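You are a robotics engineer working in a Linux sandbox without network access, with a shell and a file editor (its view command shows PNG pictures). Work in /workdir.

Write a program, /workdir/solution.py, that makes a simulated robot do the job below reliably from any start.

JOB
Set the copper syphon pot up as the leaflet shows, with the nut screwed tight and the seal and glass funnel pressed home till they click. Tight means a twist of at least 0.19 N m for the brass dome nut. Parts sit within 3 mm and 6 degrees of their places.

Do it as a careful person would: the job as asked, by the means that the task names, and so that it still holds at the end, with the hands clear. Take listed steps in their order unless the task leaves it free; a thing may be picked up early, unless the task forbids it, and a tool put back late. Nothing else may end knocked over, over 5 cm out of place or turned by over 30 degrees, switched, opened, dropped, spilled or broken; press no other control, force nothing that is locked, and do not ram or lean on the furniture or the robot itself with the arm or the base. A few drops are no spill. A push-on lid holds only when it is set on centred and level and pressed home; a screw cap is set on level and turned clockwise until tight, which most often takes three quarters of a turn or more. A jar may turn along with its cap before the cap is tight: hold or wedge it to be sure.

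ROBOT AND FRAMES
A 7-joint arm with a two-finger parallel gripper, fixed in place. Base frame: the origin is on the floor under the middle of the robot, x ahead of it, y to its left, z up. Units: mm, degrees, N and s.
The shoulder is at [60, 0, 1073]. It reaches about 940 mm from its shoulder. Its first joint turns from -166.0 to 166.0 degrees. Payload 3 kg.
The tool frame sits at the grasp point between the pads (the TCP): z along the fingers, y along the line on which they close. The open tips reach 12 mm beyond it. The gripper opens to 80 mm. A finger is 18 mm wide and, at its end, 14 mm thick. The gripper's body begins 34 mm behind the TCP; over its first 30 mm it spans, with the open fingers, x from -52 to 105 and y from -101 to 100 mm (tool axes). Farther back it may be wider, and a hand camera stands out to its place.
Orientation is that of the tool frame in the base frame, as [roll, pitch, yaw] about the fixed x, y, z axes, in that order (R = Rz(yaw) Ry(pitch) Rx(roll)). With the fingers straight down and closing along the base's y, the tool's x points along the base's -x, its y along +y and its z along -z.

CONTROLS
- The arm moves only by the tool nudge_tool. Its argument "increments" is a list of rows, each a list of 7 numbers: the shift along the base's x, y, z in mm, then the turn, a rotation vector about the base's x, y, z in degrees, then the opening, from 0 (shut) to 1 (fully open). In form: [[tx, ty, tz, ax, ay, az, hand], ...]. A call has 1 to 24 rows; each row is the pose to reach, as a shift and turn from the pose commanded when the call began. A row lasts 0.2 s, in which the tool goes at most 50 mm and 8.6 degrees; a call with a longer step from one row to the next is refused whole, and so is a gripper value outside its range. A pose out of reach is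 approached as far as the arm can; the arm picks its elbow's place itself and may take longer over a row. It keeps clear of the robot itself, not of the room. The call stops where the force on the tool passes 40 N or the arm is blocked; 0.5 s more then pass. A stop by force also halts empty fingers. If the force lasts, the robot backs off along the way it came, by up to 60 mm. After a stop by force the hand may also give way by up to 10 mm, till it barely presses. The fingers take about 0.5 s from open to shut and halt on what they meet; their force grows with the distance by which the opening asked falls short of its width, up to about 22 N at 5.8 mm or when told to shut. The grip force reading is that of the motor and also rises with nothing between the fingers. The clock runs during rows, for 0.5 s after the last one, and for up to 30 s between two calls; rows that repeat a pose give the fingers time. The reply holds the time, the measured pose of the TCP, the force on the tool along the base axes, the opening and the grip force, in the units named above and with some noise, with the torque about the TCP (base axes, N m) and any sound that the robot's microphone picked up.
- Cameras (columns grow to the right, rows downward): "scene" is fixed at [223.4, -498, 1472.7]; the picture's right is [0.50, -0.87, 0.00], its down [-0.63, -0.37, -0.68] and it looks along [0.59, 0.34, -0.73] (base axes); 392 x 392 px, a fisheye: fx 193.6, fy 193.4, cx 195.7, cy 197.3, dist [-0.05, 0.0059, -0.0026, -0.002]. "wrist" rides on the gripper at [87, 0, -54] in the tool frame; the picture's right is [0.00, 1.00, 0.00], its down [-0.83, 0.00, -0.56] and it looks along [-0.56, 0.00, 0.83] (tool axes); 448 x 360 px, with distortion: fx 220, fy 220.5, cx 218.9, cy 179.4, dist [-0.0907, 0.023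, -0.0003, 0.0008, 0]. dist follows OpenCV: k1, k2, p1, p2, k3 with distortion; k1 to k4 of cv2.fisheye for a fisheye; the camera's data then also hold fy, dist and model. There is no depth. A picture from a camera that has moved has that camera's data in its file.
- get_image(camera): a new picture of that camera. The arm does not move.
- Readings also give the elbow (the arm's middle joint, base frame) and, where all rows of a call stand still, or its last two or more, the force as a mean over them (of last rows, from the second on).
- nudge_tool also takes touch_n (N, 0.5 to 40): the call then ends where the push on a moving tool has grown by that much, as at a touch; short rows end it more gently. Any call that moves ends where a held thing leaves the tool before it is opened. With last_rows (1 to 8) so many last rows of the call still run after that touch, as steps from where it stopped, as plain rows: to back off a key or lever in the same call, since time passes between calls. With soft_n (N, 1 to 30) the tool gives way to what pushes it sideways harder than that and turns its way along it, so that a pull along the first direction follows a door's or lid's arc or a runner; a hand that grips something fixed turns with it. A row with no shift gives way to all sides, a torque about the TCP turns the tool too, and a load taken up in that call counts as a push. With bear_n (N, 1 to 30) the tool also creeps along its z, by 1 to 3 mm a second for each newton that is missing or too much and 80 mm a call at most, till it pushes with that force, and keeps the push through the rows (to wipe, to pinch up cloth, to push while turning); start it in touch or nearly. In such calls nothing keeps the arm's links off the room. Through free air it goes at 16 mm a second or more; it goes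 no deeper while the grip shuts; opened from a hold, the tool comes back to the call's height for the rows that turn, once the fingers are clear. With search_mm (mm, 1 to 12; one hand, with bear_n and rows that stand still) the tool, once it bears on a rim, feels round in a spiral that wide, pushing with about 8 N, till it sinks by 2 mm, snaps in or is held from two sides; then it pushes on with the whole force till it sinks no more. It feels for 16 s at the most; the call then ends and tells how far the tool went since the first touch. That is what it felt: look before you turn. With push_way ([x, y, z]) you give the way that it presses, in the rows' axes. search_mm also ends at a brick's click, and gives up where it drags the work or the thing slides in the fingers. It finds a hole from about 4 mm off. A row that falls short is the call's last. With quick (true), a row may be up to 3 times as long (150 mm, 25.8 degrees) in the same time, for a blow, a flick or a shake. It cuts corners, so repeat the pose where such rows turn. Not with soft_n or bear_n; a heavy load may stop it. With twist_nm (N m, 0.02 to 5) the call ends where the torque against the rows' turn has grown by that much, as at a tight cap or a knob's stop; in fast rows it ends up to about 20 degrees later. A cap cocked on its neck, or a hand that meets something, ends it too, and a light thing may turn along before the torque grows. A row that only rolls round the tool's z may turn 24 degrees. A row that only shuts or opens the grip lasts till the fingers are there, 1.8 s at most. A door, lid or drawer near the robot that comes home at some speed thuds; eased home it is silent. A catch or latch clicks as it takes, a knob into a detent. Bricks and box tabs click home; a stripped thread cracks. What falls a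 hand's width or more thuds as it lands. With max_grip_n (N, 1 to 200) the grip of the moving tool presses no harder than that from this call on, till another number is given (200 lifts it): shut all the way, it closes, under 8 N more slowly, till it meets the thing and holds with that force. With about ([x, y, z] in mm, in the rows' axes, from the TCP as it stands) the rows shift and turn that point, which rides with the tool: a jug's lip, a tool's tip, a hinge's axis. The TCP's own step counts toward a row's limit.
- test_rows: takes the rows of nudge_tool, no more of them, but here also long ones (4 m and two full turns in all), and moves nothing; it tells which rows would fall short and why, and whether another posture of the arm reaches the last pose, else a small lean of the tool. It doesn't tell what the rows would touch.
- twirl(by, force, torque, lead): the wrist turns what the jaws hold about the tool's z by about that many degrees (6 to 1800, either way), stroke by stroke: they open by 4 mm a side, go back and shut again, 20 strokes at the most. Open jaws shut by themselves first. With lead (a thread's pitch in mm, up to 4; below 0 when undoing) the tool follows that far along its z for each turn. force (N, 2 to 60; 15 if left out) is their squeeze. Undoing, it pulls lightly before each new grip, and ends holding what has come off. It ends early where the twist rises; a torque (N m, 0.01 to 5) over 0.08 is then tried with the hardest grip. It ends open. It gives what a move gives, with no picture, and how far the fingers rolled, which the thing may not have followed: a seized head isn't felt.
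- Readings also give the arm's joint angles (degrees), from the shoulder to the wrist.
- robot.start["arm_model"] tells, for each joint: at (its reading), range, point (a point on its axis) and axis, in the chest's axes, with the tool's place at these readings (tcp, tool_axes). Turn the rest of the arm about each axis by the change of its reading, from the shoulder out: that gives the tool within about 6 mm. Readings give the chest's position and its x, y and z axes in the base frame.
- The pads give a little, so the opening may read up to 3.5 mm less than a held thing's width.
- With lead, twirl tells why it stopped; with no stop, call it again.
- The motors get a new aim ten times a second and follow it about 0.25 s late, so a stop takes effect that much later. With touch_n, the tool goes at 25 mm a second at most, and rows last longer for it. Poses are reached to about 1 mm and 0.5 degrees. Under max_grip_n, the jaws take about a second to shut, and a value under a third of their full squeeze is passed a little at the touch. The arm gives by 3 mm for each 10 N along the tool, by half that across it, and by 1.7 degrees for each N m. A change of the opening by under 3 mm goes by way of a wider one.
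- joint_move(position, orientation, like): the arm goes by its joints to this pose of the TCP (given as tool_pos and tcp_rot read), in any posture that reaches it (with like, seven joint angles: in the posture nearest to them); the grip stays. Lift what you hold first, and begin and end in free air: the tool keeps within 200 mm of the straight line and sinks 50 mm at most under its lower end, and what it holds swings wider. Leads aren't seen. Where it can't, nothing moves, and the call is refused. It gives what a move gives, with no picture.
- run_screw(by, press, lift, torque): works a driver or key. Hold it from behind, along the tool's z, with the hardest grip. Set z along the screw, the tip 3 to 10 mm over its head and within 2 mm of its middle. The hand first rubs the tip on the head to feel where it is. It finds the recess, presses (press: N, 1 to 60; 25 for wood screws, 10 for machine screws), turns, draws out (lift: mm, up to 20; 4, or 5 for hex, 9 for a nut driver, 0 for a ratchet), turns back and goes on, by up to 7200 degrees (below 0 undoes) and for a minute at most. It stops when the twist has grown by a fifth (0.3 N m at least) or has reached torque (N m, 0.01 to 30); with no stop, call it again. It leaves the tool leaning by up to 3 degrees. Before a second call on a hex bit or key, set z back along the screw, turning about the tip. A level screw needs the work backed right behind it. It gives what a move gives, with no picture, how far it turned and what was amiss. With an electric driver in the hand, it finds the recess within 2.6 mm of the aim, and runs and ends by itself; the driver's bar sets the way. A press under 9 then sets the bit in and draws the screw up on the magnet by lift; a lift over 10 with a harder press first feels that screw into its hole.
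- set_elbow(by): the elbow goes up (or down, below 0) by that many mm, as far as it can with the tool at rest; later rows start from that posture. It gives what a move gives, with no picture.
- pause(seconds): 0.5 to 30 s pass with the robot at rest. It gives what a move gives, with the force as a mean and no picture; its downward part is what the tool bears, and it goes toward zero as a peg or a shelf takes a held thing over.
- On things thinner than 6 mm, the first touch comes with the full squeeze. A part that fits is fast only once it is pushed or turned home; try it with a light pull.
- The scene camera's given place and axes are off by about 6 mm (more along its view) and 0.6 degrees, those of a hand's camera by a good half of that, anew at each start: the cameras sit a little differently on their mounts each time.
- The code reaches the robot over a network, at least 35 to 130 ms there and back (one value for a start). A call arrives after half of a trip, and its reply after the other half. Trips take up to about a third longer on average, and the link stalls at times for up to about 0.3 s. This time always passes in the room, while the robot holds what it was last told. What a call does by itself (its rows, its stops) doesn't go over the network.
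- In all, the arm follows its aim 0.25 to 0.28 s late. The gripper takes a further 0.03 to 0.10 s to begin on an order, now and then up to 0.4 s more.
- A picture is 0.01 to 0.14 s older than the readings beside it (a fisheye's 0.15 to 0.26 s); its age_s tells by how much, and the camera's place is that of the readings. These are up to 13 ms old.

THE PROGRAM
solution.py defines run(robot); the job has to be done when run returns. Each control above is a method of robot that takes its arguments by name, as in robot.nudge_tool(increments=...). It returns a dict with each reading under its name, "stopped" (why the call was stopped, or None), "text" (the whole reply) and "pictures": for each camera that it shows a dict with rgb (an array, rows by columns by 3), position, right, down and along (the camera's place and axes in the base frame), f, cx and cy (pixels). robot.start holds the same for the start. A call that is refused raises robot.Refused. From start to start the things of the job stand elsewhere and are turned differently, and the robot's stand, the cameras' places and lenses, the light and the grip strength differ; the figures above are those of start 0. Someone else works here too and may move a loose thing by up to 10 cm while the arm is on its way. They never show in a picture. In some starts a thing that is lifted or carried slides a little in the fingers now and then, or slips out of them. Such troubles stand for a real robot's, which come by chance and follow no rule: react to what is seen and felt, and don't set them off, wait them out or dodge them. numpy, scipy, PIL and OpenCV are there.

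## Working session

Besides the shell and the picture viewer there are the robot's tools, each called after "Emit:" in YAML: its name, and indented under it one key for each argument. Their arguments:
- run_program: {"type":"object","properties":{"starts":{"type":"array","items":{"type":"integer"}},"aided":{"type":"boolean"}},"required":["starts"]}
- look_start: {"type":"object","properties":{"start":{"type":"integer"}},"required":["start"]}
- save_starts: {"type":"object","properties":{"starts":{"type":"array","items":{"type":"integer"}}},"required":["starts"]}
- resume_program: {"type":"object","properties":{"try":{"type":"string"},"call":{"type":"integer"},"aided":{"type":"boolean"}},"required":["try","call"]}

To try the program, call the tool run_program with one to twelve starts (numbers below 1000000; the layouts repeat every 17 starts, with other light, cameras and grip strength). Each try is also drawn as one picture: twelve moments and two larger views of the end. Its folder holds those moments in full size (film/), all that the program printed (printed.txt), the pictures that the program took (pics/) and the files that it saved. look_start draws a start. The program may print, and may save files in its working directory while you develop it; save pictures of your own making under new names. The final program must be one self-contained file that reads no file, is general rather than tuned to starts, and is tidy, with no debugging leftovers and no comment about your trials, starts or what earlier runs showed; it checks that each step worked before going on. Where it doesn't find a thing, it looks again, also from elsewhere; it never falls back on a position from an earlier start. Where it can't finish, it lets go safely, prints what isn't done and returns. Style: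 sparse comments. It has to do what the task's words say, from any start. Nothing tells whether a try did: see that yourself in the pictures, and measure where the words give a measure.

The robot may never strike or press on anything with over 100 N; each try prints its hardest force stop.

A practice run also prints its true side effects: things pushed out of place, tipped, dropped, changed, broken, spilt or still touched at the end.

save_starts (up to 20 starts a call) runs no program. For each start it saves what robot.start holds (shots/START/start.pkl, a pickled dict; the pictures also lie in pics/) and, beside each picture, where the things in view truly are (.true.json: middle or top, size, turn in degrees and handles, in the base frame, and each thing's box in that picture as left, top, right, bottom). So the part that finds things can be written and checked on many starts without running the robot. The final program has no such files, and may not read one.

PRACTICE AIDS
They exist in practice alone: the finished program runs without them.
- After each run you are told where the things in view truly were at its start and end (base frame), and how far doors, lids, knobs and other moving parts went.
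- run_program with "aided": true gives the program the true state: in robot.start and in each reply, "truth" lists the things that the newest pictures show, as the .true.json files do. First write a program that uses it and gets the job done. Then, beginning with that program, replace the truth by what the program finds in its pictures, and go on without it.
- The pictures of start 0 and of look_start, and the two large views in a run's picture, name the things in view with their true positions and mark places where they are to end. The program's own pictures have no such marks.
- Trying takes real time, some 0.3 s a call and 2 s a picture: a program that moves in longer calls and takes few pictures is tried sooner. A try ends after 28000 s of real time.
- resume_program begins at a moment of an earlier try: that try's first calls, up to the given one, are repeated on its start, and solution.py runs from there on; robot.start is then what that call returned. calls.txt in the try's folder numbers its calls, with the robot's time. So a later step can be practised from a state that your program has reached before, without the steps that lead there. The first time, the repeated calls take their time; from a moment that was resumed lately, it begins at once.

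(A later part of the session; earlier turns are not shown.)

```bash
cd /workdir && cat src/10_geometry.py src/20_parts.py
```

```text
"""Assembles the copper syphon pot in the order of its leaflet.

Parts are found by matching the edges of their shapes to hand-camera pictures.
Poses are 4 x 4 matrices in the base frame; units are mm, degrees and N.
"""
import functools
import itertools

import cv2
import numpy as np
from scipy.optimize import least_squares
from scipy.spatial.transform import Rotation

UP = np.array([0.0, 0.0, 1.0])


# ---------------------------------------------------------------- geometry

def norm(v):
    return np.linalg.norm(v, axis=-1)


def unit(v):
    v = np.asarray(v, float)
    return v / np.maximum(norm(v), 1e-9)[..., None]


def turn(x=0.0, y=0.0, z=0.0):
    return Rotation.from_rotvec([x, y, z], degrees=True).as_matrix()


def rotvec(R):
    return Rotation.from_matrix(R).as_rotvec(degrees=True)


def pose(p=(0, 0, 0), R=None):
    T = np.eye(4)
    T[:3, 3] = p
    if R is not None:
        T[:3, :3] = R
    return T


def inv(T):
    return pose(-T[:3, :3].T @ T[:3, 3], T[:3, :3].T)


def apply(T, points):
    return np.asarray(points, float) @ T[:3, :3].T + T[:3, 3]


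def shifted(T, d):
    return pose(T[:3, 3] + d, T[:3, :3])


def raised(T, height):
    return shifted(T, UP * height)


def blend(A, B, s):
    R = turn(*(s * rotvec(B[:3, :3] @ A[:3, :3].T))) @ A[:3, :3]
    return pose(A[:3, 3] + s * (B[:3, 3] - A[:3, 3]), R)


def apart(A, B):
    return norm(A[:3, 3] - B[:3, 3]), norm(rotvec(A[:3, :3] @ B[:3, :3].T))


def heading(v):
    return np.degrees(np.arctan2(v[1], v[0]))


def tipping(T):
    """The rotation vector that takes the upright to the pose's z axis."""
    return unit(np.cross(UP, T[:3, 2])) * tilt(T)


def wrap(angle, period=360.0):
    return (angle + period / 2) % period - period / 2


def tilt(T):
    return np.degrees(np.arccos(np.clip(T[2, 2], -1, 1)))


def arc(x, y, r, start, end, n):
    a = np.radians(np.linspace(start, end, n))
    return list(zip(x + r * np.cos(a), y + r * np.sin(a)))


def rounded(x, y, r):
    corners = ((x - r, y - r), (r - x, y - r), (r - x, r - y), (x - r, r - y))
    return [p for k, c in enumerate(corners) for p in arc(*c, r, 90 * k, 90 * k + 90, 6)]


def square(x, y, half):
    return [(x - half, y - half), (x + half, y - half), (x + half, y + half), (x - half, y + half)]


def subdivide(lengths, step):
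    """Evenly spaced samples on several stretches: the stretch of each and the fraction along it."""
    count = np.maximum(1, np.round(np.asarray(lengths) / step).astype(int))
    index = np.repeat(np.arange(len(count)), count)
    return index, (np.arange(len(index)) - (np.cumsum(count) - count)[index] + 0.5) / count[index]


class Outline:
    """Closed plane loops, with the material on their left, and their signed distance."""
    RES = 4

    def __init__(self, loops):
        loops = [np.array(loop, float) for loop in loops]
        self.a = np.vstack(loops)
        self.d = np.vstack([np.roll(loop, -1, 0) - loop for loop in loops])
        self.n = unit(self.d[:, ::-1] * [1, -1])
        self.n_before = np.vstack([unit((loop - np.roll(loop, 1, 0))[:, ::-1] * [1, -1]) for loop in loops])
        self.crease = (self.n * self.n_before).sum(1) < 0.8
        self.lo, self.hi = self.a.min(0) - 12, self.a.max(0) + 12
        solid = np.zeros((np.ceil((self.hi - self.lo) * self.RES).astype(int) + 2)[::-1], np.uint8)
        cv2.fillPoly(solid, [np.round((loop - self.lo) * self.RES * 16).astype(np.int32) for loop in loops], 1, shift=4)
        outside, inside = (cv2.distanceTransform(m, cv2.DIST_L2, 5) for m in (1 - solid, solid))
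        self.table = (outside - np.maximum(inside - 1, 0)) / self.RES

    def distance(self, a, b):
        ca, cb = np.clip(a, self.lo[0], self.hi[0]), np.clip(b, self.lo[1], self.hi[1])
        d = self.table[((cb - self.lo[1]) * self.RES + 0.5).astype(int), ((ca - self.lo[0]) * self.RES + 0.5).astype(int)]
        return d + 0.8 * np.hypot(a - ca, b - cb)


class Lathe:
    """A solid of revolution about an upright axis, from its (radius, height) section."""

    def __init__(self, section, at=(0, 0), glass=False):
        self.at, self.glass = np.array([*at, 0.0]), glass
        self.outline = Outline([section])
        mirrored = [(-r, z) for r, z in section[-2:0:-1]] if section[0][0] == 0 else []
        self.section = Outline([list(section) + mirrored])
        r, z = self.outline.a.T
        self.box = self.at + [[-r.max(), -r.max(), z.min()], [r.max(), r.max(), z.max()]]

    def distance(self, P):
        return self.section.distance(np.hypot(P[:, 0] - self.at[0], P[:, 1] - self.at[1]), P[:, 2])

    def place(self, rz, angle):
        return self.at + np.c_[rz[:, 0] * np.cos(angle), rz[:, 0] * np.sin(angle), rz[:, 1]]

    def skin(self, step):
        o = self.outline
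        k, s = subdivide(norm(o.d), step)
        rz = np.vstack([o.a[k] + s[:, None] * o.d[k], o.a])
        k, s = subdivide(2 * np.pi * rz[:, 0], step)
        return self.place(rz[k], 2 * np.pi * s)

    def edges(self, eye, step):
        o, e = self.outline, eye - self.at
        reach, bearing = np.hypot(e[0], e[1]) + 1e-6, np.arctan2(e[1], e[0])
        k, s = subdivide(2 * np.pi * o.a[:, 0], step)
        angle = 2 * np.pi * s
        sight = np.c_[reach * np.cos(angle - bearing), np.full(len(k), e[2])] - o.a[k]
        front, before = (sight * o.n[k]).sum(1) > 0, (sight * o.n_before[k]).sum(1) > 0
        keep = ((front != before) | (o.crease[k] & front)) & (o.a[k, 0] > 0)
        angle = angle[keep]
        points = [self.place(o.a[k[keep]], angle)]
        tangents = [np.c_[-np.sin(angle), np.cos(angle), 0 * angle]]
        k, s = subdivide(norm(o.d), step)
        rz = o.a[k] + s[:, None] * o.d[k]
        cosine = (rz[:, 0] - o.n[k, 1] * (e[2] - rz[:, 1]) / (o.n[k, 0] + 1e-9)) / reach
        keep = (abs(cosine) < 1) & (o.n[k, 0] > 0)
        for side in (1, -1):
            angle = bearing + side * np.arccos(cosine[keep])
            points.append(self.place(rz[keep], angle))
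            tangents.append(self.place(unit(o.d[k[keep]]), angle) - self.at)
        return np.vstack(points), np.vstack(tangents)


class Prism:
    """Plane loops drawn out from one height to another."""
    glass = False

    def __init__(self, loops, low, high, axes=(0, 1, 2)):
        self.outline, self.low, self.high = Outline(loops), low, high
        self.frame = np.eye(3)[list(axes)]
        self.box = np.c_[[self.outline.a.min(0), self.outline.a.max(0)], [low, high]] @ self.frame

    def distance(self, P):
        a, b, c = (P @ self.frame.T).T
        flat, high = self.outline.distance(a, b), np.maximum(self.low - c, c - self.high)
        return np.hypot(np.maximum(flat, 0), np.maximum(high, 0)) + np.minimum(np.maximum(flat, high), 0)

    def skin(self, step):
        o = self.outline
        k, s = subdivide(norm(o.d), step)
        rim = np.vstack([o.a[k] + s[:, None] * o.d[k], o.a])
        grid = np.mgrid[o.lo[0]:o.hi[0]:step, o.lo[1]:o.hi[1]:step].reshape(2, -1).T
        face = grid[o.distance(*grid.T) < 0]
        levels = np.linspace(self.low, self.high, int((self.high - self.low) / step) + 2)
        layers = [(rim, z) for z in levels] + [(face, self.low), (face, self.high)]
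        return np.vstack([np.c_[p, np.full(len(p), z)] for p, z in layers]) @ self.frame

    def edges(self, eye, step):
        o, e = self.outline, self.frame @ eye
        k, s = subdivide(norm(o.d), step)
        rim, along = o.a[k] + s[:, None] * o.d[k], np.c_[unit(o.d[k]), 0 * s]
        facing = ((e[:2] - rim) * o.n[k]).sum(1) > 0
        points, tangents = [], []
        for z, open_face in ((self.low, e[2] < self.low), (self.high, e[2] > self.high)):
            keep = facing | open_face
            points.append(np.c_[rim[keep], np.full(keep.sum(), z)])
            tangents.append(along[keep])
        front, before = ((e[:2] - o.a) * o.n).sum(1) > 0, ((e[:2] - o.a) * o.n_before).sum(1) > 0
        corners = o.a[(front != before) | (o.crease & front)]
        k, s = subdivide(np.full(len(corners), self.high - self.low), step)
        points.append(np.c_[corners[k], self.low + s * (self.high - self.low)])
        tangents.append(np.tile(UP, (len(k), 1)))
        return np.vstack(points) @ self.frame, np.vstack(tangents) @ self.frame


class Shape:
    """A rigid body made of lathes and prisms, with its origin at the middle of its foot; its core is what it rests on."""

    def __init__(self, *solids, core=None):
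        self.solids, self.core = solids, core or solids[0]
        self.hull = self.core.skin(4)
        corners = np.vstack([s.box for s in solids])
        self.lo, self.hi = corners.min(0), corners.max(0)
        self.middle, self.radius = (self.lo + self.hi) / 2, norm(self.hi - self.lo) / 2
        self.round = all(isinstance(s, Lathe) for s in solids)
        skin = np.vstack([s.skin(7) for s in solids])
        self.skin = skin[self.distance(skin) > -1]

    def distance(self, P, opaque=False):
        d = np.full(len(P), 1e3)
        for solid in self.solids:
            if not (opaque and solid.glass):
                d = np.minimum(d, solid.distance(P))
        return d

    @functools.lru_cache(None)
    def lying(self, slant, yaw):
        """The pose in which it rests on the level z = 0, tipped toward yaw, with its middle over the origin."""
        R = turn(z=yaw) @ turn(y=slant)
        return pose((*-(R @ self.middle)[:2], -(self.hull @ R[2]).min() if slant else 0), R)

    def hides(self, P, eye, margin):
        """Which points are behind this body, as seen from the eye."""
        way, far = unit(eye - P), norm(eye - P)
        slabs = (np.array([self.lo - 2, self.hi + 2])[:, None] - P) / (way + 1e-9)
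        t, end = np.maximum(slabs.min(0).max(1), 1.0), np.minimum(slabs.max(0).min(1), far)
        hidden, live = np.zeros(len(P), bool), np.flatnonzero(t < end)
        while len(live):
            d = self.distance(P[live] + t[live, None] * way[live], opaque=True)
            hidden[live[d < margin]] = True
            t[live] += np.maximum(d, 1.5)
            live = live[(d >= margin) & (t[live] < end[live])]
        return hidden

    def edges(self, eye, step):
        P, D = (np.vstack(part) for part in zip(*(s.edges(eye, step) for s in self.solids)))
        keep = ~self.hides(P, eye, -0.3)
        return P[keep], D[keep]


# ---------------------------------------------------------------- the parts

TABLE_HEIGHT = 750.0
POST, HEARTH, TUBE = (-58, 0), (18, 0), (68, 36)
PLINTH, BOARD_TOP = 18.0, 20.0
LEVELS = np.array([0, PLINTH, BOARD_TOP])
FORK_OUTLINE = (arc(0, 0, 13.8, 40, 320, 15) + arc(76, 0, 32.8, 195.8, 318, 12) + [(93, -21)]
                + arc(76, 0, 23.8, -62, -298, 20) + [(93, 21)] + arc(76, 0, 32.8, 42, 164.2, 12))
PADDLE = [(-4.5, 84), (4.5, 84), (11, 104), (11, 132), (8, 138.5), (3, 140), (-3, 140), (-8, 138.5), (-11, 132), (-11, 104)]
POST_SOLID = Lathe([(0, 18), (15.5, 18), (15.5, 21), (10, 26), (8.2, 44), (11.6, 75), (12.4, 105), (12, 134), (8.1, 168),
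                    (8.1, 187), (12.8, 187), (12.8, 190), (0, 190)], POST)
CRADLE_SOLID = Lathe([(8, 20), (13.5, 20), (13.5, 120), (8, 120)], (-40, 20))

SHAPES = {
    "stand": Shape(
        Prism([rounded(87.5, 57.3, 23), arc(*HEARTH, 29.6, 360, 10, 36)], 4, PLINTH),
        Lathe([(0, 4), (31, 4), (31, 13), (0, 13)], HEARTH),
        POST_SOLID,
        Prism([square(*POST, 6)], 190, 198.5),
        Lathe([(0, 198), (3.9, 198), (3.9, 208), (2.9, 209.2), (0, 209.2)], POST),
        Lathe([(7, 18), (9.3, 18), (9.3, 60), (7, 60)], TUBE)),
    "board": Shape(Prism([rounded(115, 56, 8)], 0, BOARD_TOP), CRADLE_SOLID),
    "burner": Shape(Lathe([(0, 0), (26.8, 0), (28, 1.2), (28, 24), (24.4, 24), (24.4, 29), (23.4, 31.4), (18.2, 33.8),
                           (13.2, 34.6), (13.2, 38.2), (8.6, 38.2), (7.5, 36.5), (7.5, 18), (0, 18)])),
    "wick holder": Shape(Lathe([(0, 0), (6.5, 0), (6.5, 14), (11, 14), (11, 24.1), (5.4, 24.1), (5.4, 33.7), (3.7, 33.7),
                                (3.7, 38.5), (0, 38.5)])),
    "snuffer": Shape(Lathe([(0, 19), (7.4, 19), (7.4, 0), (9.9, 0), (9.9, 18), (8.8, 20.2), (6.7, 22), (3, 22.8), (0, 23)])),
    "windscreen": Shape(Lathe([(25.4, 0), (28.1, 0), (28.1, 54), (25.4, 54)])),
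    "fork arm": Shape(Prism([FORK_OUTLINE, square(0, 0, 6.5)[::-1]], 0, 8.9)),
    "nut": Shape(Lathe([(0, 12), (4.8, 12), (4.8, 0), (10.7, 0), (13, 2.4), (13, 14.5), (12.1, 16.9), (9.3, 20.2), (4.6, 21.9),
                        (0, 22)]), core=Lathe([(0, 0), (9, 0), (9, 12), (13, 12), (13, 17), (9, 22), (0, 22)])),
    "globe": Shape(
        Lathe([(0, 0)] + arc(0, 39, 39.8, -75, 62, 14) + [(18.3, 93), (0, 93)], glass=True),
        Lathe([(16.8, 93.5), (22.2, 93.5), (22.2, 100.5), (27.8, 100.5), (27.8, 112), (16.8, 112)])),
    "seal": Shape(Lathe([(7.6, 0), (13.7, 0), (16, 11), (20.7, 11), (20.7, 20.1), (9.6, 20.1), (7.6, 17.8)])),
    "funnel": Shape(
        Lathe([(0, 0), (6.7, 0), (6.7, 98), (0, 98)], glass=True),
        Lathe([(0, 98), (12.8, 98), (12.8, 107), (0, 107)]),
        Lathe([(7, 107), (12, 107), (22, 110), (30, 116), (34, 124), (35.9, 135), (35.9, 209.3), (34, 209.3), (33.6, 134),
               (32, 125), (27.5, 118.5), (21, 113), (7, 109)], glass=True),
        Lathe(np.add(rounded(1.3, 1.65, 0.9), (35, 209.3)))),
    "filter": Shape(Lathe([(0, 0), (3, 0), (3, 16.5), (18.7, 16.5), (18.7, 19), (2.4, 21), (2.4, 81.3), (6.7, 81.3), (6.7, 93),
                           (5.2, 95), (0, 95)])),
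    "lid": Shape(Lathe([(0, 0), (31, 0), (31, 7.3), (37.4, 7.3), (37.4, 9.8), (25.2, 13.1), (10, 15), (4.8, 16), (4.8, 17.6),
                        (8.3, 17.6), (8.3, 27.3), (0, 27.3)])),
    "stirrer": Shape(Lathe([(0, 0), (5, 0), (5, 85), (0, 85)]), Prism([PADDLE], -2, 2, axes=(0, 2, 1))),
}
ON_BOARD = {"wick holder": (-14, -34, 6), "globe": (60, -12, 12), "funnel": (-40, 20, 22), "filter": (-92, -28, 5),
            "stirrer": (14, 36, 3)}
ON_TABLE = ["windscreen", "burner", "lid", "fork arm", "seal", "nut", "snuffer"]
# The slants at which a loose part can lie, each with the greatest slant from which it settles there.
RESTS = {"windscreen": {0: 32, 90: 180}, "burner": {0: 45, 90: 100, 146: 150, 180: 180}, "lid": {0: 75, 149: 152, 180: 180},
         "fork arm": {0: 180}, "seal": {0: 33, 58: 75, 90: 100, 180: 180}, "nut": {0: 30, 72: 82, 90: 102, 180: 180},
         "snuffer": {0: 24, 90: 104, 180: 180}}
LEANS = {name: range(18, max(rests), 18) or (-18, -9, 9, 18) for name, rests in RESTS.items()}  # against something else
COPPER = (0.53, -0.56)  # logarithms of red and of blue over green
TINTS = {"burner": COPPER, "lid": COPPER, "fork arm": COPPER, "windscreen": (0.3, -0.3), "seal": (0.85, -0.25),
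         "nut": (0.29, -0.8), "snuffer": (0.11, -0.11)}
```

```bash
cd /workdir && cat src/30_vision.py src/35_calibration.py src/40_body.py
```

```text
# ---------------------------------------------------------------- vision

FINGER = [(0, 12), (0, -6), (6, -8), (12, -20), (0, -26), (0, -36), (26, -36), (26, -23), (14, -4), (14, 12)]


def sample(image, uv):
    flat = uv.reshape(-1, 2).astype(np.float32)
    rows = -(-len(flat) // 4096)
    grid = np.zeros((rows * 4096, 2), np.float32) if rows > 1 else np.zeros((max(1, len(flat)), 2), np.float32)
    grid[:len(flat)] = flat
    values = cv2.remap(image, grid.reshape(max(rows, 1), -1, 2), None, cv2.INTER_LINEAR)
    return values.reshape(len(grid), -1)[:len(flat)].reshape(*uv.shape[:-1], -1 if len(flat) else 3)


class View:
    """One hand-camera picture with its edge fields and the pose it was taken from."""

    def __init__(self, picture, tool, width, mount):
        self.rgb, self.tool, self.width = np.asarray(picture["rgb"]), tool, width
        self.focal = np.array([picture["f"], picture.get("fy", picture["f"])])
        self.centre = np.array([picture["cx"], picture["cy"]])
        self.dist = np.array(picture["dist"], float)
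        self.image = cv2.GaussianBlur(self.rgb.astype(np.float32), (0, 0), 0.6)
        gx, gy = (cv2.Scharr(self.image, -1, *d, scale=1 / 32) for d in ((1, 0), (0, 1)))
        tensor = 0
        for weights in ((0.58, 0.58, 0.58), (1.4, -1.4, 0), (0.6, 0.6, -1.2)):
            x, y = gx @ np.float32(weights), gy @ np.float32(weights)
            tensor = tensor + np.dstack([x * x - y * y, 2 * x * y, x * x + y * y])
        self.floor = (2.5 + 0.045 * cv2.GaussianBlur(self.image.mean(2), (0, 0), 6)) ** 2
        self.tensor = tensor / self.floor[..., None]
        self.remount(mount)

    def remount(self, mount):
        self.camera = self.tool @ mount
        self.eye = self.camera[:3, 3]
        self.free = np.ones(self.rgb.shape[:2], np.uint8)
        for side, k in itertools.product((1, -1), ((0, 1, 2, 8, 9), (2, 3, 7, 8), (3, 4, 5, 6, 7))):
            corners = [(x, side * (self.width / 2 + FINGER[i][0]), FINGER[i][1]) for i in k for x in (-10, 10)]
            cv2.fillConvexPoly(self.free, cv2.convexHull(self.project(apply(self.tool, corners)).round().astype(np.int32)), 0)
        self.free[int(self.project(apply(self.tool, [(20, -50, -36)]))[0, 1]):] = 0
        self.free = cv2.erode(self.free, np.ones((5, 5), np.uint8), borderValue=0)
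        field = self.tensor[..., :2] / (self.tensor[..., 2:] + 1)
        self.field = np.dstack([field, np.ones_like(self.floor)]) * self.free[..., None]

    def project(self, points):
        c = (points - self.eye) @ self.camera[:3, :3]
        depth = np.maximum(c[..., 2], 1e-3)
        x, y = np.clip(c[..., 0] / depth, -3, 3), np.clip(c[..., 1] / depth, -3, 3)
        k1, k2, p1, p2 = self.dist[:4]
        r2 = x * x + y * y
        gain = 1 + r2 * (k1 + r2 * k2)
        u = x * gain + 2 * p1 * x * y + p2 * (r2 + 2 * x * x)
        v = y * gain + 2 * p2 * x * y + p1 * (r2 + 2 * y * y)
        return np.stack([u, v], -1) * self.focal + self.centre

    def rays(self, uv):
        """Unit rays in the camera's own axes."""
        K = np.array([[self.focal[0], 0, self.centre[0]], [0, self.focal[1], self.centre[1]], [0, 0, 1]])
        flat = cv2.undistortPointsIter(np.array(uv, float).reshape(-1, 1, 2), K, self.dist, None, None, (3, 30, 1e-9))
        return unit(np.c_[flat[:, 0], np.ones(len(flat))])

    def sees(self, points):
        return sample(self.field, self.project(points))[..., 2] > 0.99

    def outline(self, shape, T, others=(), spacing=2.5):
        """The body's unhidden edge points, with their normals in the picture."""
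        step = max(0.8, spacing * norm(apply(T, shape.middle) - self.eye) / self.focal[0])
        P, D = shape.edges(apply(inv(T), self.eye), step)
        P, D = apply(T, P), D @ T[:3, :3].T
        for other, place in others:
            back = inv(place)
            keep = ~other.hides(apply(back, P), apply(back, self.eye), 0.3)
            P, D = P[keep], D[keep]
        return self.with_normals(P, D)

    def with_normals(self, P, D):
        along = self.project(P + 0.1 * D) - self.project(P)
        keep = norm(along) > 0.025 * self.focal[0] / norm(P - self.eye)
        return P[keep], unit(along[keep])[:, ::-1] * [1, -1]

    def nearest_edges(self, P, normals, reach):
        """For each point, the offset in pixels to the picture's edge along its normal, and a weight."""
        steps = np.arange(-reach - 0.5, reach + 0.6, 0.5)
        t = sample(self.tensor, self.project(P)[:, None] + steps[:, None] * normals[:, None])
        x, y = normals.T[:, :, None]
        aligned = t[..., 0] * (x * x - y * y) + t[..., 1] * 2 * x * y
        power = np.sqrt(np.maximum(aligned + t[..., 2], 0) / 2)
        before, here, after = power[:, :-2], power[:, 1:-1], power[:, 2:]
        merit = (np.maximum(aligned, 0) / (t[..., 2] + 1))[:, 1:-1] * ((here >= before) & (here > after))
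        best = (merit * (1 + here) ** 0.3 * np.exp(-(steps[1:-1] / reach) ** 2)).argmax(1)
        at = np.arange(len(P)), best
        fine = 0.25 * (after[at] - before[at]) / np.maximum(2 * here[at] - before[at] - after[at], 1e-6)
        return steps[1:-1][best] + np.clip(fine, -0.25, 0.25), merit[at]


def freedom(shift, turns, R=np.eye(3)):
    """Columns are the moves (shift, turn) that a fit may make, each as large as its likely error."""
    spread = np.array([*shift, *turns], float)
    return (np.kron(np.eye(2), R) * spread)[:, spread > 0]


def moved(T, move, pivot):
    R = turn(*move[3:])
    return pose(pivot + move[:3] + R @ (T[:3, 3] - pivot), R @ T[:3, :3])


def slopes(view, P, normals, pivot):
    """How far each edge point moves along its normal for each mm and degree of the body's motion."""
    uv = view.project(P)
    g = np.stack([((view.project(P + 0.05 * e) - uv) * normals).sum(1) / 0.05 for e in np.eye(3)], 1)
    return np.c_[g, np.radians(np.cross(P - pivot, g))]


def refine(shape, T, views, moves, others=(), pivot=None, reaches=(3, 2.5, 2, 1.5, 1.5)):
    """Fits a pose to the edges; returns it with the share of the edges that match."""
    prior, pivot = T, shape.middle if pivot is None else pivot
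    for reach in reaches:
        centre, J, r, w, unseen = apply(T, pivot), [], [], [], 0
        for view in views:
            P, normals = view.outline(shape, T, others)
            keep = view.sees(P)
            unseen += (~keep).sum() / len(views)
            if keep.sum() > 4:
                offset, weight = view.nearest_edges(P[keep], normals[keep], reach)
                J.append(slopes(view, P[keep], normals[keep], centre) @ moves)
                r.append(offset)
                w.append(weight)
        if not J:
            return T, 0.0
        J, r, w = np.vstack(J), np.concatenate(r), np.concatenate(w)
        gone = np.linalg.pinv(moves) @ np.r_[centre - apply(prior, pivot), rotvec(T[:3, :3] @ prior[:3, :3].T)]
        x = np.zeros(len(gone))
        for scale in (reach, reach / 2, reach / 3, reach / 3):
            weight = 0.5 * w / (1 + ((r - J @ x) / scale) ** 2)
            x = np.linalg.solve((J.T * weight) @ J + np.eye(len(x)), (J.T * weight) @ r - gone)
        T = moved(T, moves @ x, centre)
    return T, (np.minimum(1, 2 * w) * np.exp(-(r - J @ x) ** 2)).sum() / (len(r) + 0.2 * unseen + 5)


def scan(shape, views, centre, reach, step, attitudes, vacant, count):
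    """The poses on a level grid at which the shape's edges agree best with the pictures."""
    block = np.r_[np.mgrid[-5:6, -5:6].reshape(2, -1), np.zeros((1, 121))].T * step
    n = max(0, int(np.ceil(reach / step / 11 - 0.5)))
    cells = centre + np.r_[np.mgrid[-n:n + 1, -n:n + 1].reshape(2, -1), np.zeros((1, (2 * n + 1) ** 2))].T * 11 * step
    cells = cells[norm(cells - centre) < reach + 7 * step]
    cells = cells[vacant((cells[:, None] + block).reshape(-1, 3)).reshape(len(cells), -1).any(1)]
    if not len(cells):
        return []
    (sums, counts), outlines = np.zeros((2, len(cells), len(attitudes), len(block))), {}
    for view in views:
        far = norm(centre - view.eye)
        field = cv2.GaussianBlur(view.field, (0, 0), 0.3 + 0.35 * step * view.focal[0] / far)
        for i in np.flatnonzero(view.sees(cells[:, None] + block).any(1)):
            for k, T in enumerate(attitudes):
                eye = apply(inv(T), view.eye - cells[i]) - shape.middle
                key = (*np.round(5 * unit(eye)), round(2 * np.log(norm(eye))))
                if key not in outlines:
                    P, D = shape.edges(shape.middle + unit(key[:3]) * np.exp(key[3] / 2), shape.radius / 12)
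                    some = np.linspace(0, len(P) - 1, min(len(P), 90)).astype(int)
                    outlines[key] = P[some], D[some]
                P, D = outlines[key]
                P, normals = view.with_normals(cells[i] + apply(T, P), D @ T[:3, :3].T)
                f, (x, y) = sample(field, view.project(P + block[:, None])), normals.T
                sums[i, k] += (f[..., 0] @ (x * x - y * y) + f[..., 1] @ (2 * x * y)) / max(len(P), 1)
                counts[i, k] += f[..., 2].sum(1) / max(len(P), 1)
    merit = sums / (counts + 0.25 * len(views))
    spots, spins, merit = (cells[:, None] + block).reshape(-1, 3), merit.argmax(1).ravel(), merit.max(1).ravel()
    merit[(norm(spots - centre) > reach + step) | ~vacant(spots)] = 0
    found = []
    while len(found) < count and merit.max() > 0:
        best = merit.argmax()
        found.append(shifted(attitudes[spins[best]], spots[best]))
        merit[norm(spots - spots[best]) < 2.5 * step] = 0
    return found


def fade(miss, play, scale):
    return np.exp(-(max(0, abs(miss) - play) / scale) ** 2)


def tint(shape, T, views):
    points = apply(T, shape.middle + (shape.skin - shape.middle) * (0.7 if shape.round else 1))
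    colours = np.vstack([sample(view.image, view.project(points))[view.sees(points)] for view in views]) + 4
    return np.median(np.log(colours[:, [0, 2]] / colours[:, [1]]), 0) if len(colours) else np.zeros(2)


# ---------------------------------------------------------------- the camera's true seat

FINGER_EDGES = np.array([
    [(9, 12.7, 9.25), (9, 0, 8.9)], [(9, 9.3, -5.9), (9, 9.15, 6.7)], [(9, 14.3, -6.1), (9, 14.2, 6.7)],
    [(-9, 8, -5.9), (-9, 1.6, -5.7)], [(9, 7.7, -6.05), (9, 0.1, -6)], [(9, 26.5, -22.3), (9, 17.1, -8.5)],
    [(9, 18.1, -21.9), (9, 9.7, -9)], [(-7.5, 8.55, -5.75), (7, 7.5, -6.7)], [(-9, 15.7, -21.5), (-9, 8.9, -8.4)]])


def landmarks(view):
    gray = cv2.resize(cv2.cvtColor(view.rgb, cv2.COLOR_RGB2GRAY), None, fx=2, fy=2, interpolation=cv2.INTER_CUBIC)
    mask = cv2.resize(cv2.erode(view.free, np.ones((7, 7), np.uint8)), None, fx=2, fy=2)
    points, marks = cv2.SIFT_create(contrastThreshold=0.015, enable_precise_upscale=True).detectAndCompute(gray, mask)
    return (view.rays([(np.array(p.pt) - 0.5) / 2 for p in points]), marks) if len(points) > 8 else None


def finger_misses(view, reach):
    """Rows of how the fingers' edges miss those in the picture: slopes for a move of the camera, then the offset."""
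    edges = FINGER_EDGES + [0, view.width / 2, 0]
    start, end = apply(view.tool, np.vstack([edges, edges * [1, -1, 1]])).swapaxes(0, 1)
    k, s = subdivide(norm(end - start), 1.0)
    P, normals = view.with_normals(start[k] + s[:, None] * (end - start)[k], unit(end - start)[k])
    offset, weight = view.nearest_edges(P, normals, reach)
    return np.c_[slopes(view, P, normals, view.eye) @ np.kron(np.eye(2), view.camera[:3, :3]), offset][weight > 0.5]


def calibrate(views, mount):
    """The mount with which rays to the same landmark meet and the fingers show where they are."""
    found = [(k, marks) for k, marks in enumerate(map(landmarks, views)) if marks]
    pairs = [(i, j, *rays_i[best.queryIdx], *rays_j[best.trainIdx])
             for (i, (rays_i, marks_i)), (j, (rays_j, marks_j)) in itertools.combinations(found, 2)
             for best, second in cv2.BFMatcher().knnMatch(marks_i, marks_j, k=2) if best.distance < 0.72 * second.distance]
    if len(pairs) < 100:
        raise Trouble("too little is seen to check the camera")
    pairs, tools = np.array(pairs), np.array([view.tool for view in views])

    def misses(x, pairs, fingers):
        cameras = tools @ mount @ pose(x[:3], turn(*x[3:]))
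        A, B = cameras[pairs[:, 0].astype(int)], cameras[pairs[:, 1].astype(int)]
        a, b = np.einsum("nij,nj->ni", A[:, :3, :3], pairs[:, 2:5]), np.einsum("nij,nj->ni", B[:, :3, :3], pairs[:, 5:])
        across_a, across_b = np.cross(B[:, :3, 3] - A[:, :3, 3], a), np.cross(B[:, :3, 3] - A[:, :3, 3], b)
        rays = views[0].focal[0] * (across_a * b).sum(1) / np.hypot(norm(across_a), norm(across_b))
        return np.r_[rays, fingers @ np.r_[x, 1]]

    none = np.zeros((0, 7))
    for scale, reach in ((3, 0), (1, 0), (1, 4), (0.5, 2.5), (0.3, 1.5)):
        near = pairs[abs(misses(np.zeros(6), pairs, none)) < 4 * scale]
        fingers = np.vstack([finger_misses(view, reach) for view in views]) if reach else none
        x = least_squares(misses, np.zeros(6), args=(near, fingers), loss="cauchy", f_scale=scale).x
        mount = mount @ pose(x[:3], turn(*x[3:]))
        for view in views:
            view.remount(mount)
    return mount

# ---------------------------------------------------------------- the robot's body

PALM = [(20, -34), (-20, -34), (-21, -50), (-31, -92), (-31, -100), (-20, -126), (20, -126), (31, -100), (31, -92), (21, -50)]
HAND_SKIN = Shape(
    Prism([PALM], -102, 102, axes=(0, 2, 1)),
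    Prism([[(-53, -40), (-53, -92), (-20, -92), (-20, -40)]], -21, 21, axes=(0, 2, 1)),
    Prism([[(99, -45), (74, -61), (90, -84), (114, -68)]], -21, 21, axes=(0, 2, 1)),
    Prism([[(90, -66), (28, -94), (28, -106), (90, -80)]], -8, 8, axes=(0, 2, 1)),
    Prism([[(-32, -90), (32, -90), (32, 0), (-32, 0)]], -170, -122),
    Lathe([(0, -200), (48, -200), (48, -118), (0, -118)])).skin
PALM_SKIN = HAND_SKIN[(abs(HAND_SKIN[:, 1]) < 40) & (HAND_SKIN[:, 2] > -65)]
FINGER_SKIN = Prism([FINGER[::-1]], -9.5, 9.5, axes=(1, 2, 0)).skin(4)


def aim(yaw, lean=0.0):
    """Hand orientation whose camera faces along yaw; a positive lean tips the fingers that way."""
    return turn(z=yaw) @ turn(y=-lean) @ np.diag([-1.0, 1.0, -1.0])


def facing(T):
    """The hand's yaw, unwound so that the last joint stays within its range."""
    outward = heading(T[:2, 3]) + 45
    return outward + wrap(heading(T[:3, 1]) - 90 - outward)


def stride(A, B, step, degrees=5.0, eased=False):
    """Poses from A (left out) to B."""
    spin = facing(B) - facing(A)
    spin = wrap(spin) if abs(spin) > 320 else spin
    unspun = pose(B[:3, 3], turn(z=-spin) @ B[:3, :3])
    distance, angle = apart(A, unspun)
    count = max(distance / step, np.hypot(spin, angle) / degrees, 1e-3)
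    shares = np.linspace(0, 1, int(np.ceil(count * 1.5 if eased else count)) + 1)[1:]
    poses = []
    for s in shares ** 2 * (3 - 2 * shares) if eased else shares:
        T = blend(A, unspun, s)
        poses.append(pose(T[:3, 3], turn(z=s * spin) @ T[:3, :3]))
    return poses


def backed(T, distance):
    return shifted(T, -distance * T[:3, 2])


def finger_points(width):
    finger = FINGER_SKIN + [0, width / 2, 0]
    return np.vstack([finger, finger * [1, -1, 1]])


def headroom(T):
    """The height of a level that the hand and wrist only just clear."""
    return T[2, 3] + min((HAND_SKIN @ T[2, :3]).min() - 3, (FINGER_SKIN @ T[2, :3]).min() - 0.6, -207 * T[2, 2] - 130)


class Chain:
    """The arm's kinematics."""
    GIRTH = np.array([35, 35, 50, 55, 52, 42, 35, 57, 57, 70])

    def __init__(self, start):
        model, chest = start["arm_model"], pose(start["chest position"], np.array(start["chest axes"]).T)
        self.zero, self.range = np.array(model["at"]), np.array(model["range"])
        self.points, self.axes = apply(chest, model["point"]), unit(model["axis"]) @ chest[:3, :3].T
        self.tool = chest @ pose(model["tcp"], Rotation.from_matrix(np.array(model["tool_axes"]).T).as_matrix())
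        self.shoulder = self.points[0]

    def forward(self, q):
        R, t, points, axes = np.eye(3), np.zeros(3), [], []
        for point, axis, angle in zip(self.points, self.axes, np.radians(q - self.zero)):
            points.append(R @ point + t)
            axes.append(R @ axis)
            R = R @ cv2.Rodrigues(axis * angle)[0]
            t = points[-1] - R @ point
        return pose(t, R) @ self.tool, np.array(points), np.array(axes)

    def solve(self, T, q, rounds=6):
        """The joint angles for T that lie nearest to q, or None."""
        for _ in range(rounds):
            X, points, axes = self.forward(q)
            miss = np.r_[T[:3, 3] - X[:3, 3], 200 * np.radians(rotvec(T[:3, :3] @ X[:3, :3].T))]
            if norm(miss) < 0.7:
                return q
            J = np.vstack([np.cross(axes, X[:3, 3] - points).T, 200 * axes.T])
            change = np.degrees(J.T @ np.linalg.solve(J @ J.T + 30 * np.eye(6), miss))
            q = q + change * min(1, 20 / abs(change).max())
        return None

    def slack(self, q):
        return min((q - self.range[:, 0]).min(), (self.range[:, 1] - q).min(), q[3] - 40, abs(q[5]) - 5)

    def postures(self, T):
        """Elbow-up postures that reach T, the easiest first."""
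        found, outward = [], heading(T[:3, 3] - self.shoulder)
        for elbow, forearm in itertools.product((0, 30, -30, 55, -55), (0, 130, -130)):
            roll = wrap(outward - facing(T) - forearm + 45) - 45
            q = self.solve(T, np.array([outward - 0.85 * elbow, 40, elbow, 90, forearm, 45, roll]), 30)
            if q is not None:
                q[4], q[6] = wrap(q[4]), wrap(q[6] + 45) - 45
                if self.slack(q) > 4:
                    found.append(q)
        return sorted(found, key=lambda q: abs(q[2]) + 0.3 * abs(q[4]))

    def links(self, q):
        """Centres of the balls, of radii GIRTH, that stand for the wrist and forearm."""
        T, points, axes = self.forward(q)
        wrist, along, across, roll = points[5], axes[4], axes[5], apply(T, (0, 0, -207))
        offsets = ((0, 0), (0, 80), (60, 80), (130, 75), (210, 0), (280, 0))
        return np.array([roll, roll - 35 * T[:3, 2], (roll + wrist) / 2,
                         *(wrist - a * along + b * across for a, b in offsets), points[3]])

    def stretch(self, T):
        """How far the wrist is from the shoulder with the tool at T."""
        d = apply(T, (0, 0, -207)) - self.shoulder
        along = d @ T[:3, 2]
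        return np.hypot(np.sqrt(d @ d - along ** 2) - 88, along)
```

```bash
cd /workdir && cat src/50_arm.py src/60_bench.py
```

```text
# ---------------------------------------------------------------- moving the arm

class Failure(Exception):
    """The job cannot go on."""


class Trouble(Failure):
    """A step did not go as it should, and may be tried again."""


class Slipped(Failure):
    """The hand lost what it held."""


class Arm:
    def __init__(self, robot):
        self.robot, self.chain = robot, Chain(robot.start)
        self.holding, self.clicks, self.popped = False, 0, False
        self.note(robot.start)
        self.opening = self.width
        camera = robot.start["pictures"]["wrist"]
        axes = Rotation.from_matrix(np.array([camera["right"], camera["down"], camera["along"]]).T)
        self.mount = inv(self.tool) @ pose(camera["position"], axes.as_matrix())

    def note(self, reply):
        self.reply, self.stopped = reply, reply["stopped"] or ""
        self.tool = pose(reply["tool_pos"], Rotation.from_euler("xyz", reply["tcp_rot"], degrees=True).as_matrix())
        self.width, self.joints = reply["width"], np.array(reply["joint angles"])
        self.force = np.array(reply.get("mean force", reply["wrist_force"]))
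        sounds = str(reply.get("heard"))
        self.clicks += sounds.count("snap") + sounds.count("click") - sounds.count("pop")
        self.popped |= "pop" in sounds
        if self.holding and (self.width < 1.5 or "left the tool" in self.stopped):
            self.holding = False
            raise Slipped("it slipped out of the fingers")

    def call(self, control, **arguments):
        try:
            self.note(getattr(self.robot, control)(**arguments))
        except self.robot.Refused as refusal:
            raise Trouble(f"the robot refused a move: {refusal}") from refusal

    def rows(self, poses):
        hand = float(np.clip(self.opening / 80, 0, 1))
        return [[*(T[:3, 3] - self.tool[:3, 3]).tolist(), *rotvec(T[:3, :3] @ self.tool[:3, :3].T).tolist(), hand]
                for T in poses]

    def nudge(self, poses, **options):
        self.call("nudge_tool", increments=self.rows(poses), **options)

    def go(self, *stops, step=45.0, **options):
        poses = [T for A, B in zip((self.tool, *stops), stops) for T in stride(A, B, step, 7.5, eased=True)]
        for k in range(0, len(poses), 22):
            self.nudge(poses[k:k + 22], **options)
            if self.stopped:
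                raise Trouble("the arm was stopped: " + self.stopped)
        distance, angle = apart(self.tool, stops[-1])
        if distance > 8 or angle > 4:
            raise Trouble("the arm fell short")

    def swing(self, q):
        """Changes posture in short legs, so that the hand's way is known."""
        for leg in np.linspace(self.joints, q, int(abs(q - self.joints).max() / 50) + 2)[1:]:
            T = self.chain.forward(leg)[0]
            angles = Rotation.from_matrix(T[:3, :3]).as_euler("xyz", degrees=True)
            self.call("joint_move", position=T[:3, 3].tolist(), orientation=angles.tolist(), like=leg.tolist())

    def settle(self, T, within=0.45):
        for _ in range(4):
            miss = T[:3, 3] - self.tool[:3, 3]
            if norm(miss[:2]) < within and abs(miss[2]) < 1.5 * within and apart(T, self.tool)[1] < 0.4:
                break
            goal = shifted(T, -miss * min(0.4, 0.35 / max(norm(miss), 0.1)))  # Small moves overshoot.
            self.nudge(stride(self.tool, goal, 5, 2) + [goal])

    def feel(self, T, force, step=2.0):
        """Moves toward T till something pushes back; tells whether it did."""
        while norm(T[:3, 3] - self.tool[:3, 3]) > 1.5:
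            poses = stride(self.tool, T, step)
            self.nudge(poses[:24], touch_n=force)
            if self.stopped or len(poses) <= 24:
                break
        return bool(self.stopped)

    def bear(self, force, **options):
        self.nudge([self.tool] * 8, bear_n=force, push_way=[0, 0, -1], **options)

    def ease(self):
        for _ in range(5):
            if self.force[2] < 1.5:
                break
            self.nudge([raised(self.tool, self.force[2] / 3)] * 3)

    def roll(self, degrees, count, opening=None, **options):
        """Turns about the upright; the last row may set a new opening."""
        rows = self.rows([pose(self.tool[:3, 3], turn(z=degrees * (k + 1) / count) @ self.tool[:3, :3]) for k in range(count)])
        if opening:
            self.opening, rows[-1][6] = opening, opening / 80
        self.call("nudge_tool", increments=rows, **options)

    def grip(self, opening, **options):
        self.opening = opening
        self.nudge([self.tool] * 3, **options)

    def weigh(self):
        self.call("pause", seconds=0.8)
        return self.force

    def look(self):
        self.weigh()
        picture = self.robot.get_image(camera="wrist")["pictures"]["wrist"]
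        return View(picture, self.tool, self.width, self.mount)


# ---------------------------------------------------------------- keeping clear

BACKDROP = Shape(Prism([[(135, 0), (520, 0), (520, 290), (290, 290)]], -30, 450, axes=(1, 2, 0)),
                 Prism([[(290, 0), (520, 0), (520, 290), (290, 290)]], -400, -30, axes=(1, 2, 0)))


class Bench:
    """What stands on the table, and how much room it leaves the arm."""

    def __init__(self, chain):
        self.chain, self.places, self.table = chain, {}, TABLE_HEIGHT

    def things(self, *skip):
        return [(SHAPES[name], place) for name, place in self.places.items() if name not in skip]

    def vacant(self, name, spots):
        """Which spots have the table, the stand or the board right under them, and leave room for this thing."""
        free, borne = np.ones(len(spots), bool), spots[:, 2] < self.table + 1
        if "stand" in self.places and name != "stand":
            free = BACKDROP.distance(apply(inv(self.places["stand"]), spots + 5 * UP)) > 0
        for shape, place in self.things(name):
            local = apply(inv(place), spots)
            if shape.round:
                free &= (norm(local[:, :2]) > shape.hi[0] + 5) | (local[:, 2] < -10)
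            else:
                free &= shape.distance(local + 5 * UP) > 3
                borne |= (shape.distance(local - 2 * UP) < 0) & (shape.distance(local + 2 * UP) > 1)
        return free & borne

    def gap(self, points, skip=(), girth=None):
        girth = np.zeros(len(points)) if girth is None else girth
        gap = min(60.0, (points[:, 2] - girth).min() - self.table)
        lo, hi = points.min(0), points.max(0)
        behind = [(BACKDROP, self.places["stand"])] if "stand" in self.places else []
        for shape, place in self.things(*skip) + behind:
            middle, reach = apply(place, shape.middle), gap + girth.max()
            if norm(middle - np.clip(middle, lo, hi)) - shape.radius < reach:
                local = apply(inv(place), points)
                near = ((local > shape.lo - reach) & (local < shape.hi + reach)).all(1)
                if near.any():
                    gap = min(gap, (shape.distance(local[near]) - girth[near]).min())
        return gap

    def room(self, T, width, name):
        """Clearance of the hand as it works on a part; its fingertips may come close to what is below."""
        fingers = apply(T, finger_points(width))
        if self.gap(fingers, [name]) < 0.3:
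            return -1.0
        return min(self.gap(apply(T, HAND_SKIN), [name]), 2 * self.gap(fingers + 10 * UP, [name]))

    def trace(self, stops, q):
        """The arm's clearances along a path and the posture at its end; no posture if the joints can't follow."""
        gaps = []
        for T in [stops[0]] + [T for A, B in zip(stops, stops[1:]) for T in stride(A, B, 20, 6)]:
            q = self.chain.solve(T, q)
            if q is None or (gaps and self.chain.slack(q) < 2):
                return np.array([-99.0]), None
            gaps.append(self.gap(self.chain.links(q), girth=Chain.GIRTH))
        return np.array(gaps), q

    def detours(self, A, B):
        def via(T, rise, inward):
            top = max(A[2, 3], B[2, 3]) + rise
            return shifted(T, np.r_[-inward * unit(T[:2, 3] - self.chain.shoulder[:2]), top - T[2, 3]])

        ways = [[A, B]]
        for rise, inward in itertools.product((0, 50, 110, 180, 260, 340), (0, 60, 130, 220)):
            a, b = via(A, rise, inward), via(B, rise, inward)
            ways += [[A, a, B], [A, b, B], [A, a, b, B]]
            if inward:
                ways += [[A, via(A, rise, 0), b, B], [A, a, via(B, rise, 0), B]]
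        ways = [way for way in ways if all(self.chain.stretch(T) < 714 for T in way)]
        return sorted(ways, key=lambda way: sum(apart(*leg)[0] + 30 for leg in zip(way, way[1:])))

    def route(self, A, q, stops, load):
        """A clear way from A to the first stop, in a posture that can go on through the other stops."""
        ends = [(T[:3, 3], 0.9 * self.gap(apply(T, load)) - 1) for T in (A, stops[0])]
        gaps = {}

        def clear(T, margin):
            key = T.round(3).tobytes()
            if key not in gaps:
                gaps[key] = self.gap(apply(T, load))
            return gaps[key] >= min(margin, *(gap + 0.1 * norm(T[:3, 3] - p) for p, gap in ends))

        ways, tries = self.detours(A, stops[0]), 0
        for margin, way in itertools.product((28, 14, 6), ways):
            if all(clear(T, margin) for leg in zip(way, way[1:]) for T in stride(*leg, 18, 6)[::-1]):
                room, there = self.trace(way, q)
                if there is not None and room.min() > min(15, room[0] - 2) and self.trace(stops, there)[0].min() > 12:
                    return way[1:]
                tries += 1
                if tries > 9:
                    break
        return None

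    def perches(self, T, q, load):
        """Poses high over the table: with the hand turned as at T, then with the whole arm raised from posture q."""
        out, drop = T[:2, 3] - self.chain.shoulder[:2], -(load @ T[2, :3]).min()
        for height, radius in itertools.product((400, 330, 260, 470), (min(norm(out), 620), 540, 690, 460)):
            yield pose((*(self.chain.shoulder[:2] + unit(out) * radius), self.table + height + drop), T[:3, :3])
        for rise in (22, 30, 15, 38):
            yield self.chain.forward(q - rise * np.eye(7)[1])[0]

    def postures(self, stops, margin):
        """The postures in which the arm can work through these stops."""
        for q in self.chain.postures(stops[0]):
            gaps, end = self.trace(stops, q)
            if gaps.min() > margin and min(self.chain.slack(q), self.chain.slack(end)) > 8:
                yield q

    def can_swing(self, q, goal, load):
        return all(self.gap(apply(self.chain.forward(leg)[0], load)) > 45 and self.gap(self.chain.links(leg), girth=Chain.GIRTH) > 35
                   for leg in np.linspace(q, goal, int(abs(goal - q).max() / 6) + 2))

    def change_posture(self, A, q, stops, load):
        """A way up from A, and a posture to swing into there that leads down to the stops."""
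        ways = filter(None, (self.route(A, q, [T], load) for T in self.perches(A, q, load)))
        ups = [(way, self.trace([A, *way], q)[1]) for way in itertools.islice(ways, 4)]
        for goal in self.postures(stops, 13):
            for T in self.perches(stops[0], goal, load):
                high = self.trace([stops[0], T], goal)[1]
                if high is not None and self.chain.slack(high) > min(12, self.chain.slack(goal) - 2):
                    way = next((way for way, up in ups if self.can_swing(up, high, load)), None)
                    if way and self.route(T, high, stops, load):
                        return way, high
        raise Trouble("no clear way")

    def best(self, options):
        """Of (merit, stops) pairs, the best that the arm can reach."""
        for merit, stops in sorted(options, key=lambda option: -option[0])[:30]:
            if merit > -99 and next(self.postures(stops, 20), None) is not None:
                return merit, stops
        return -99.0, None
```

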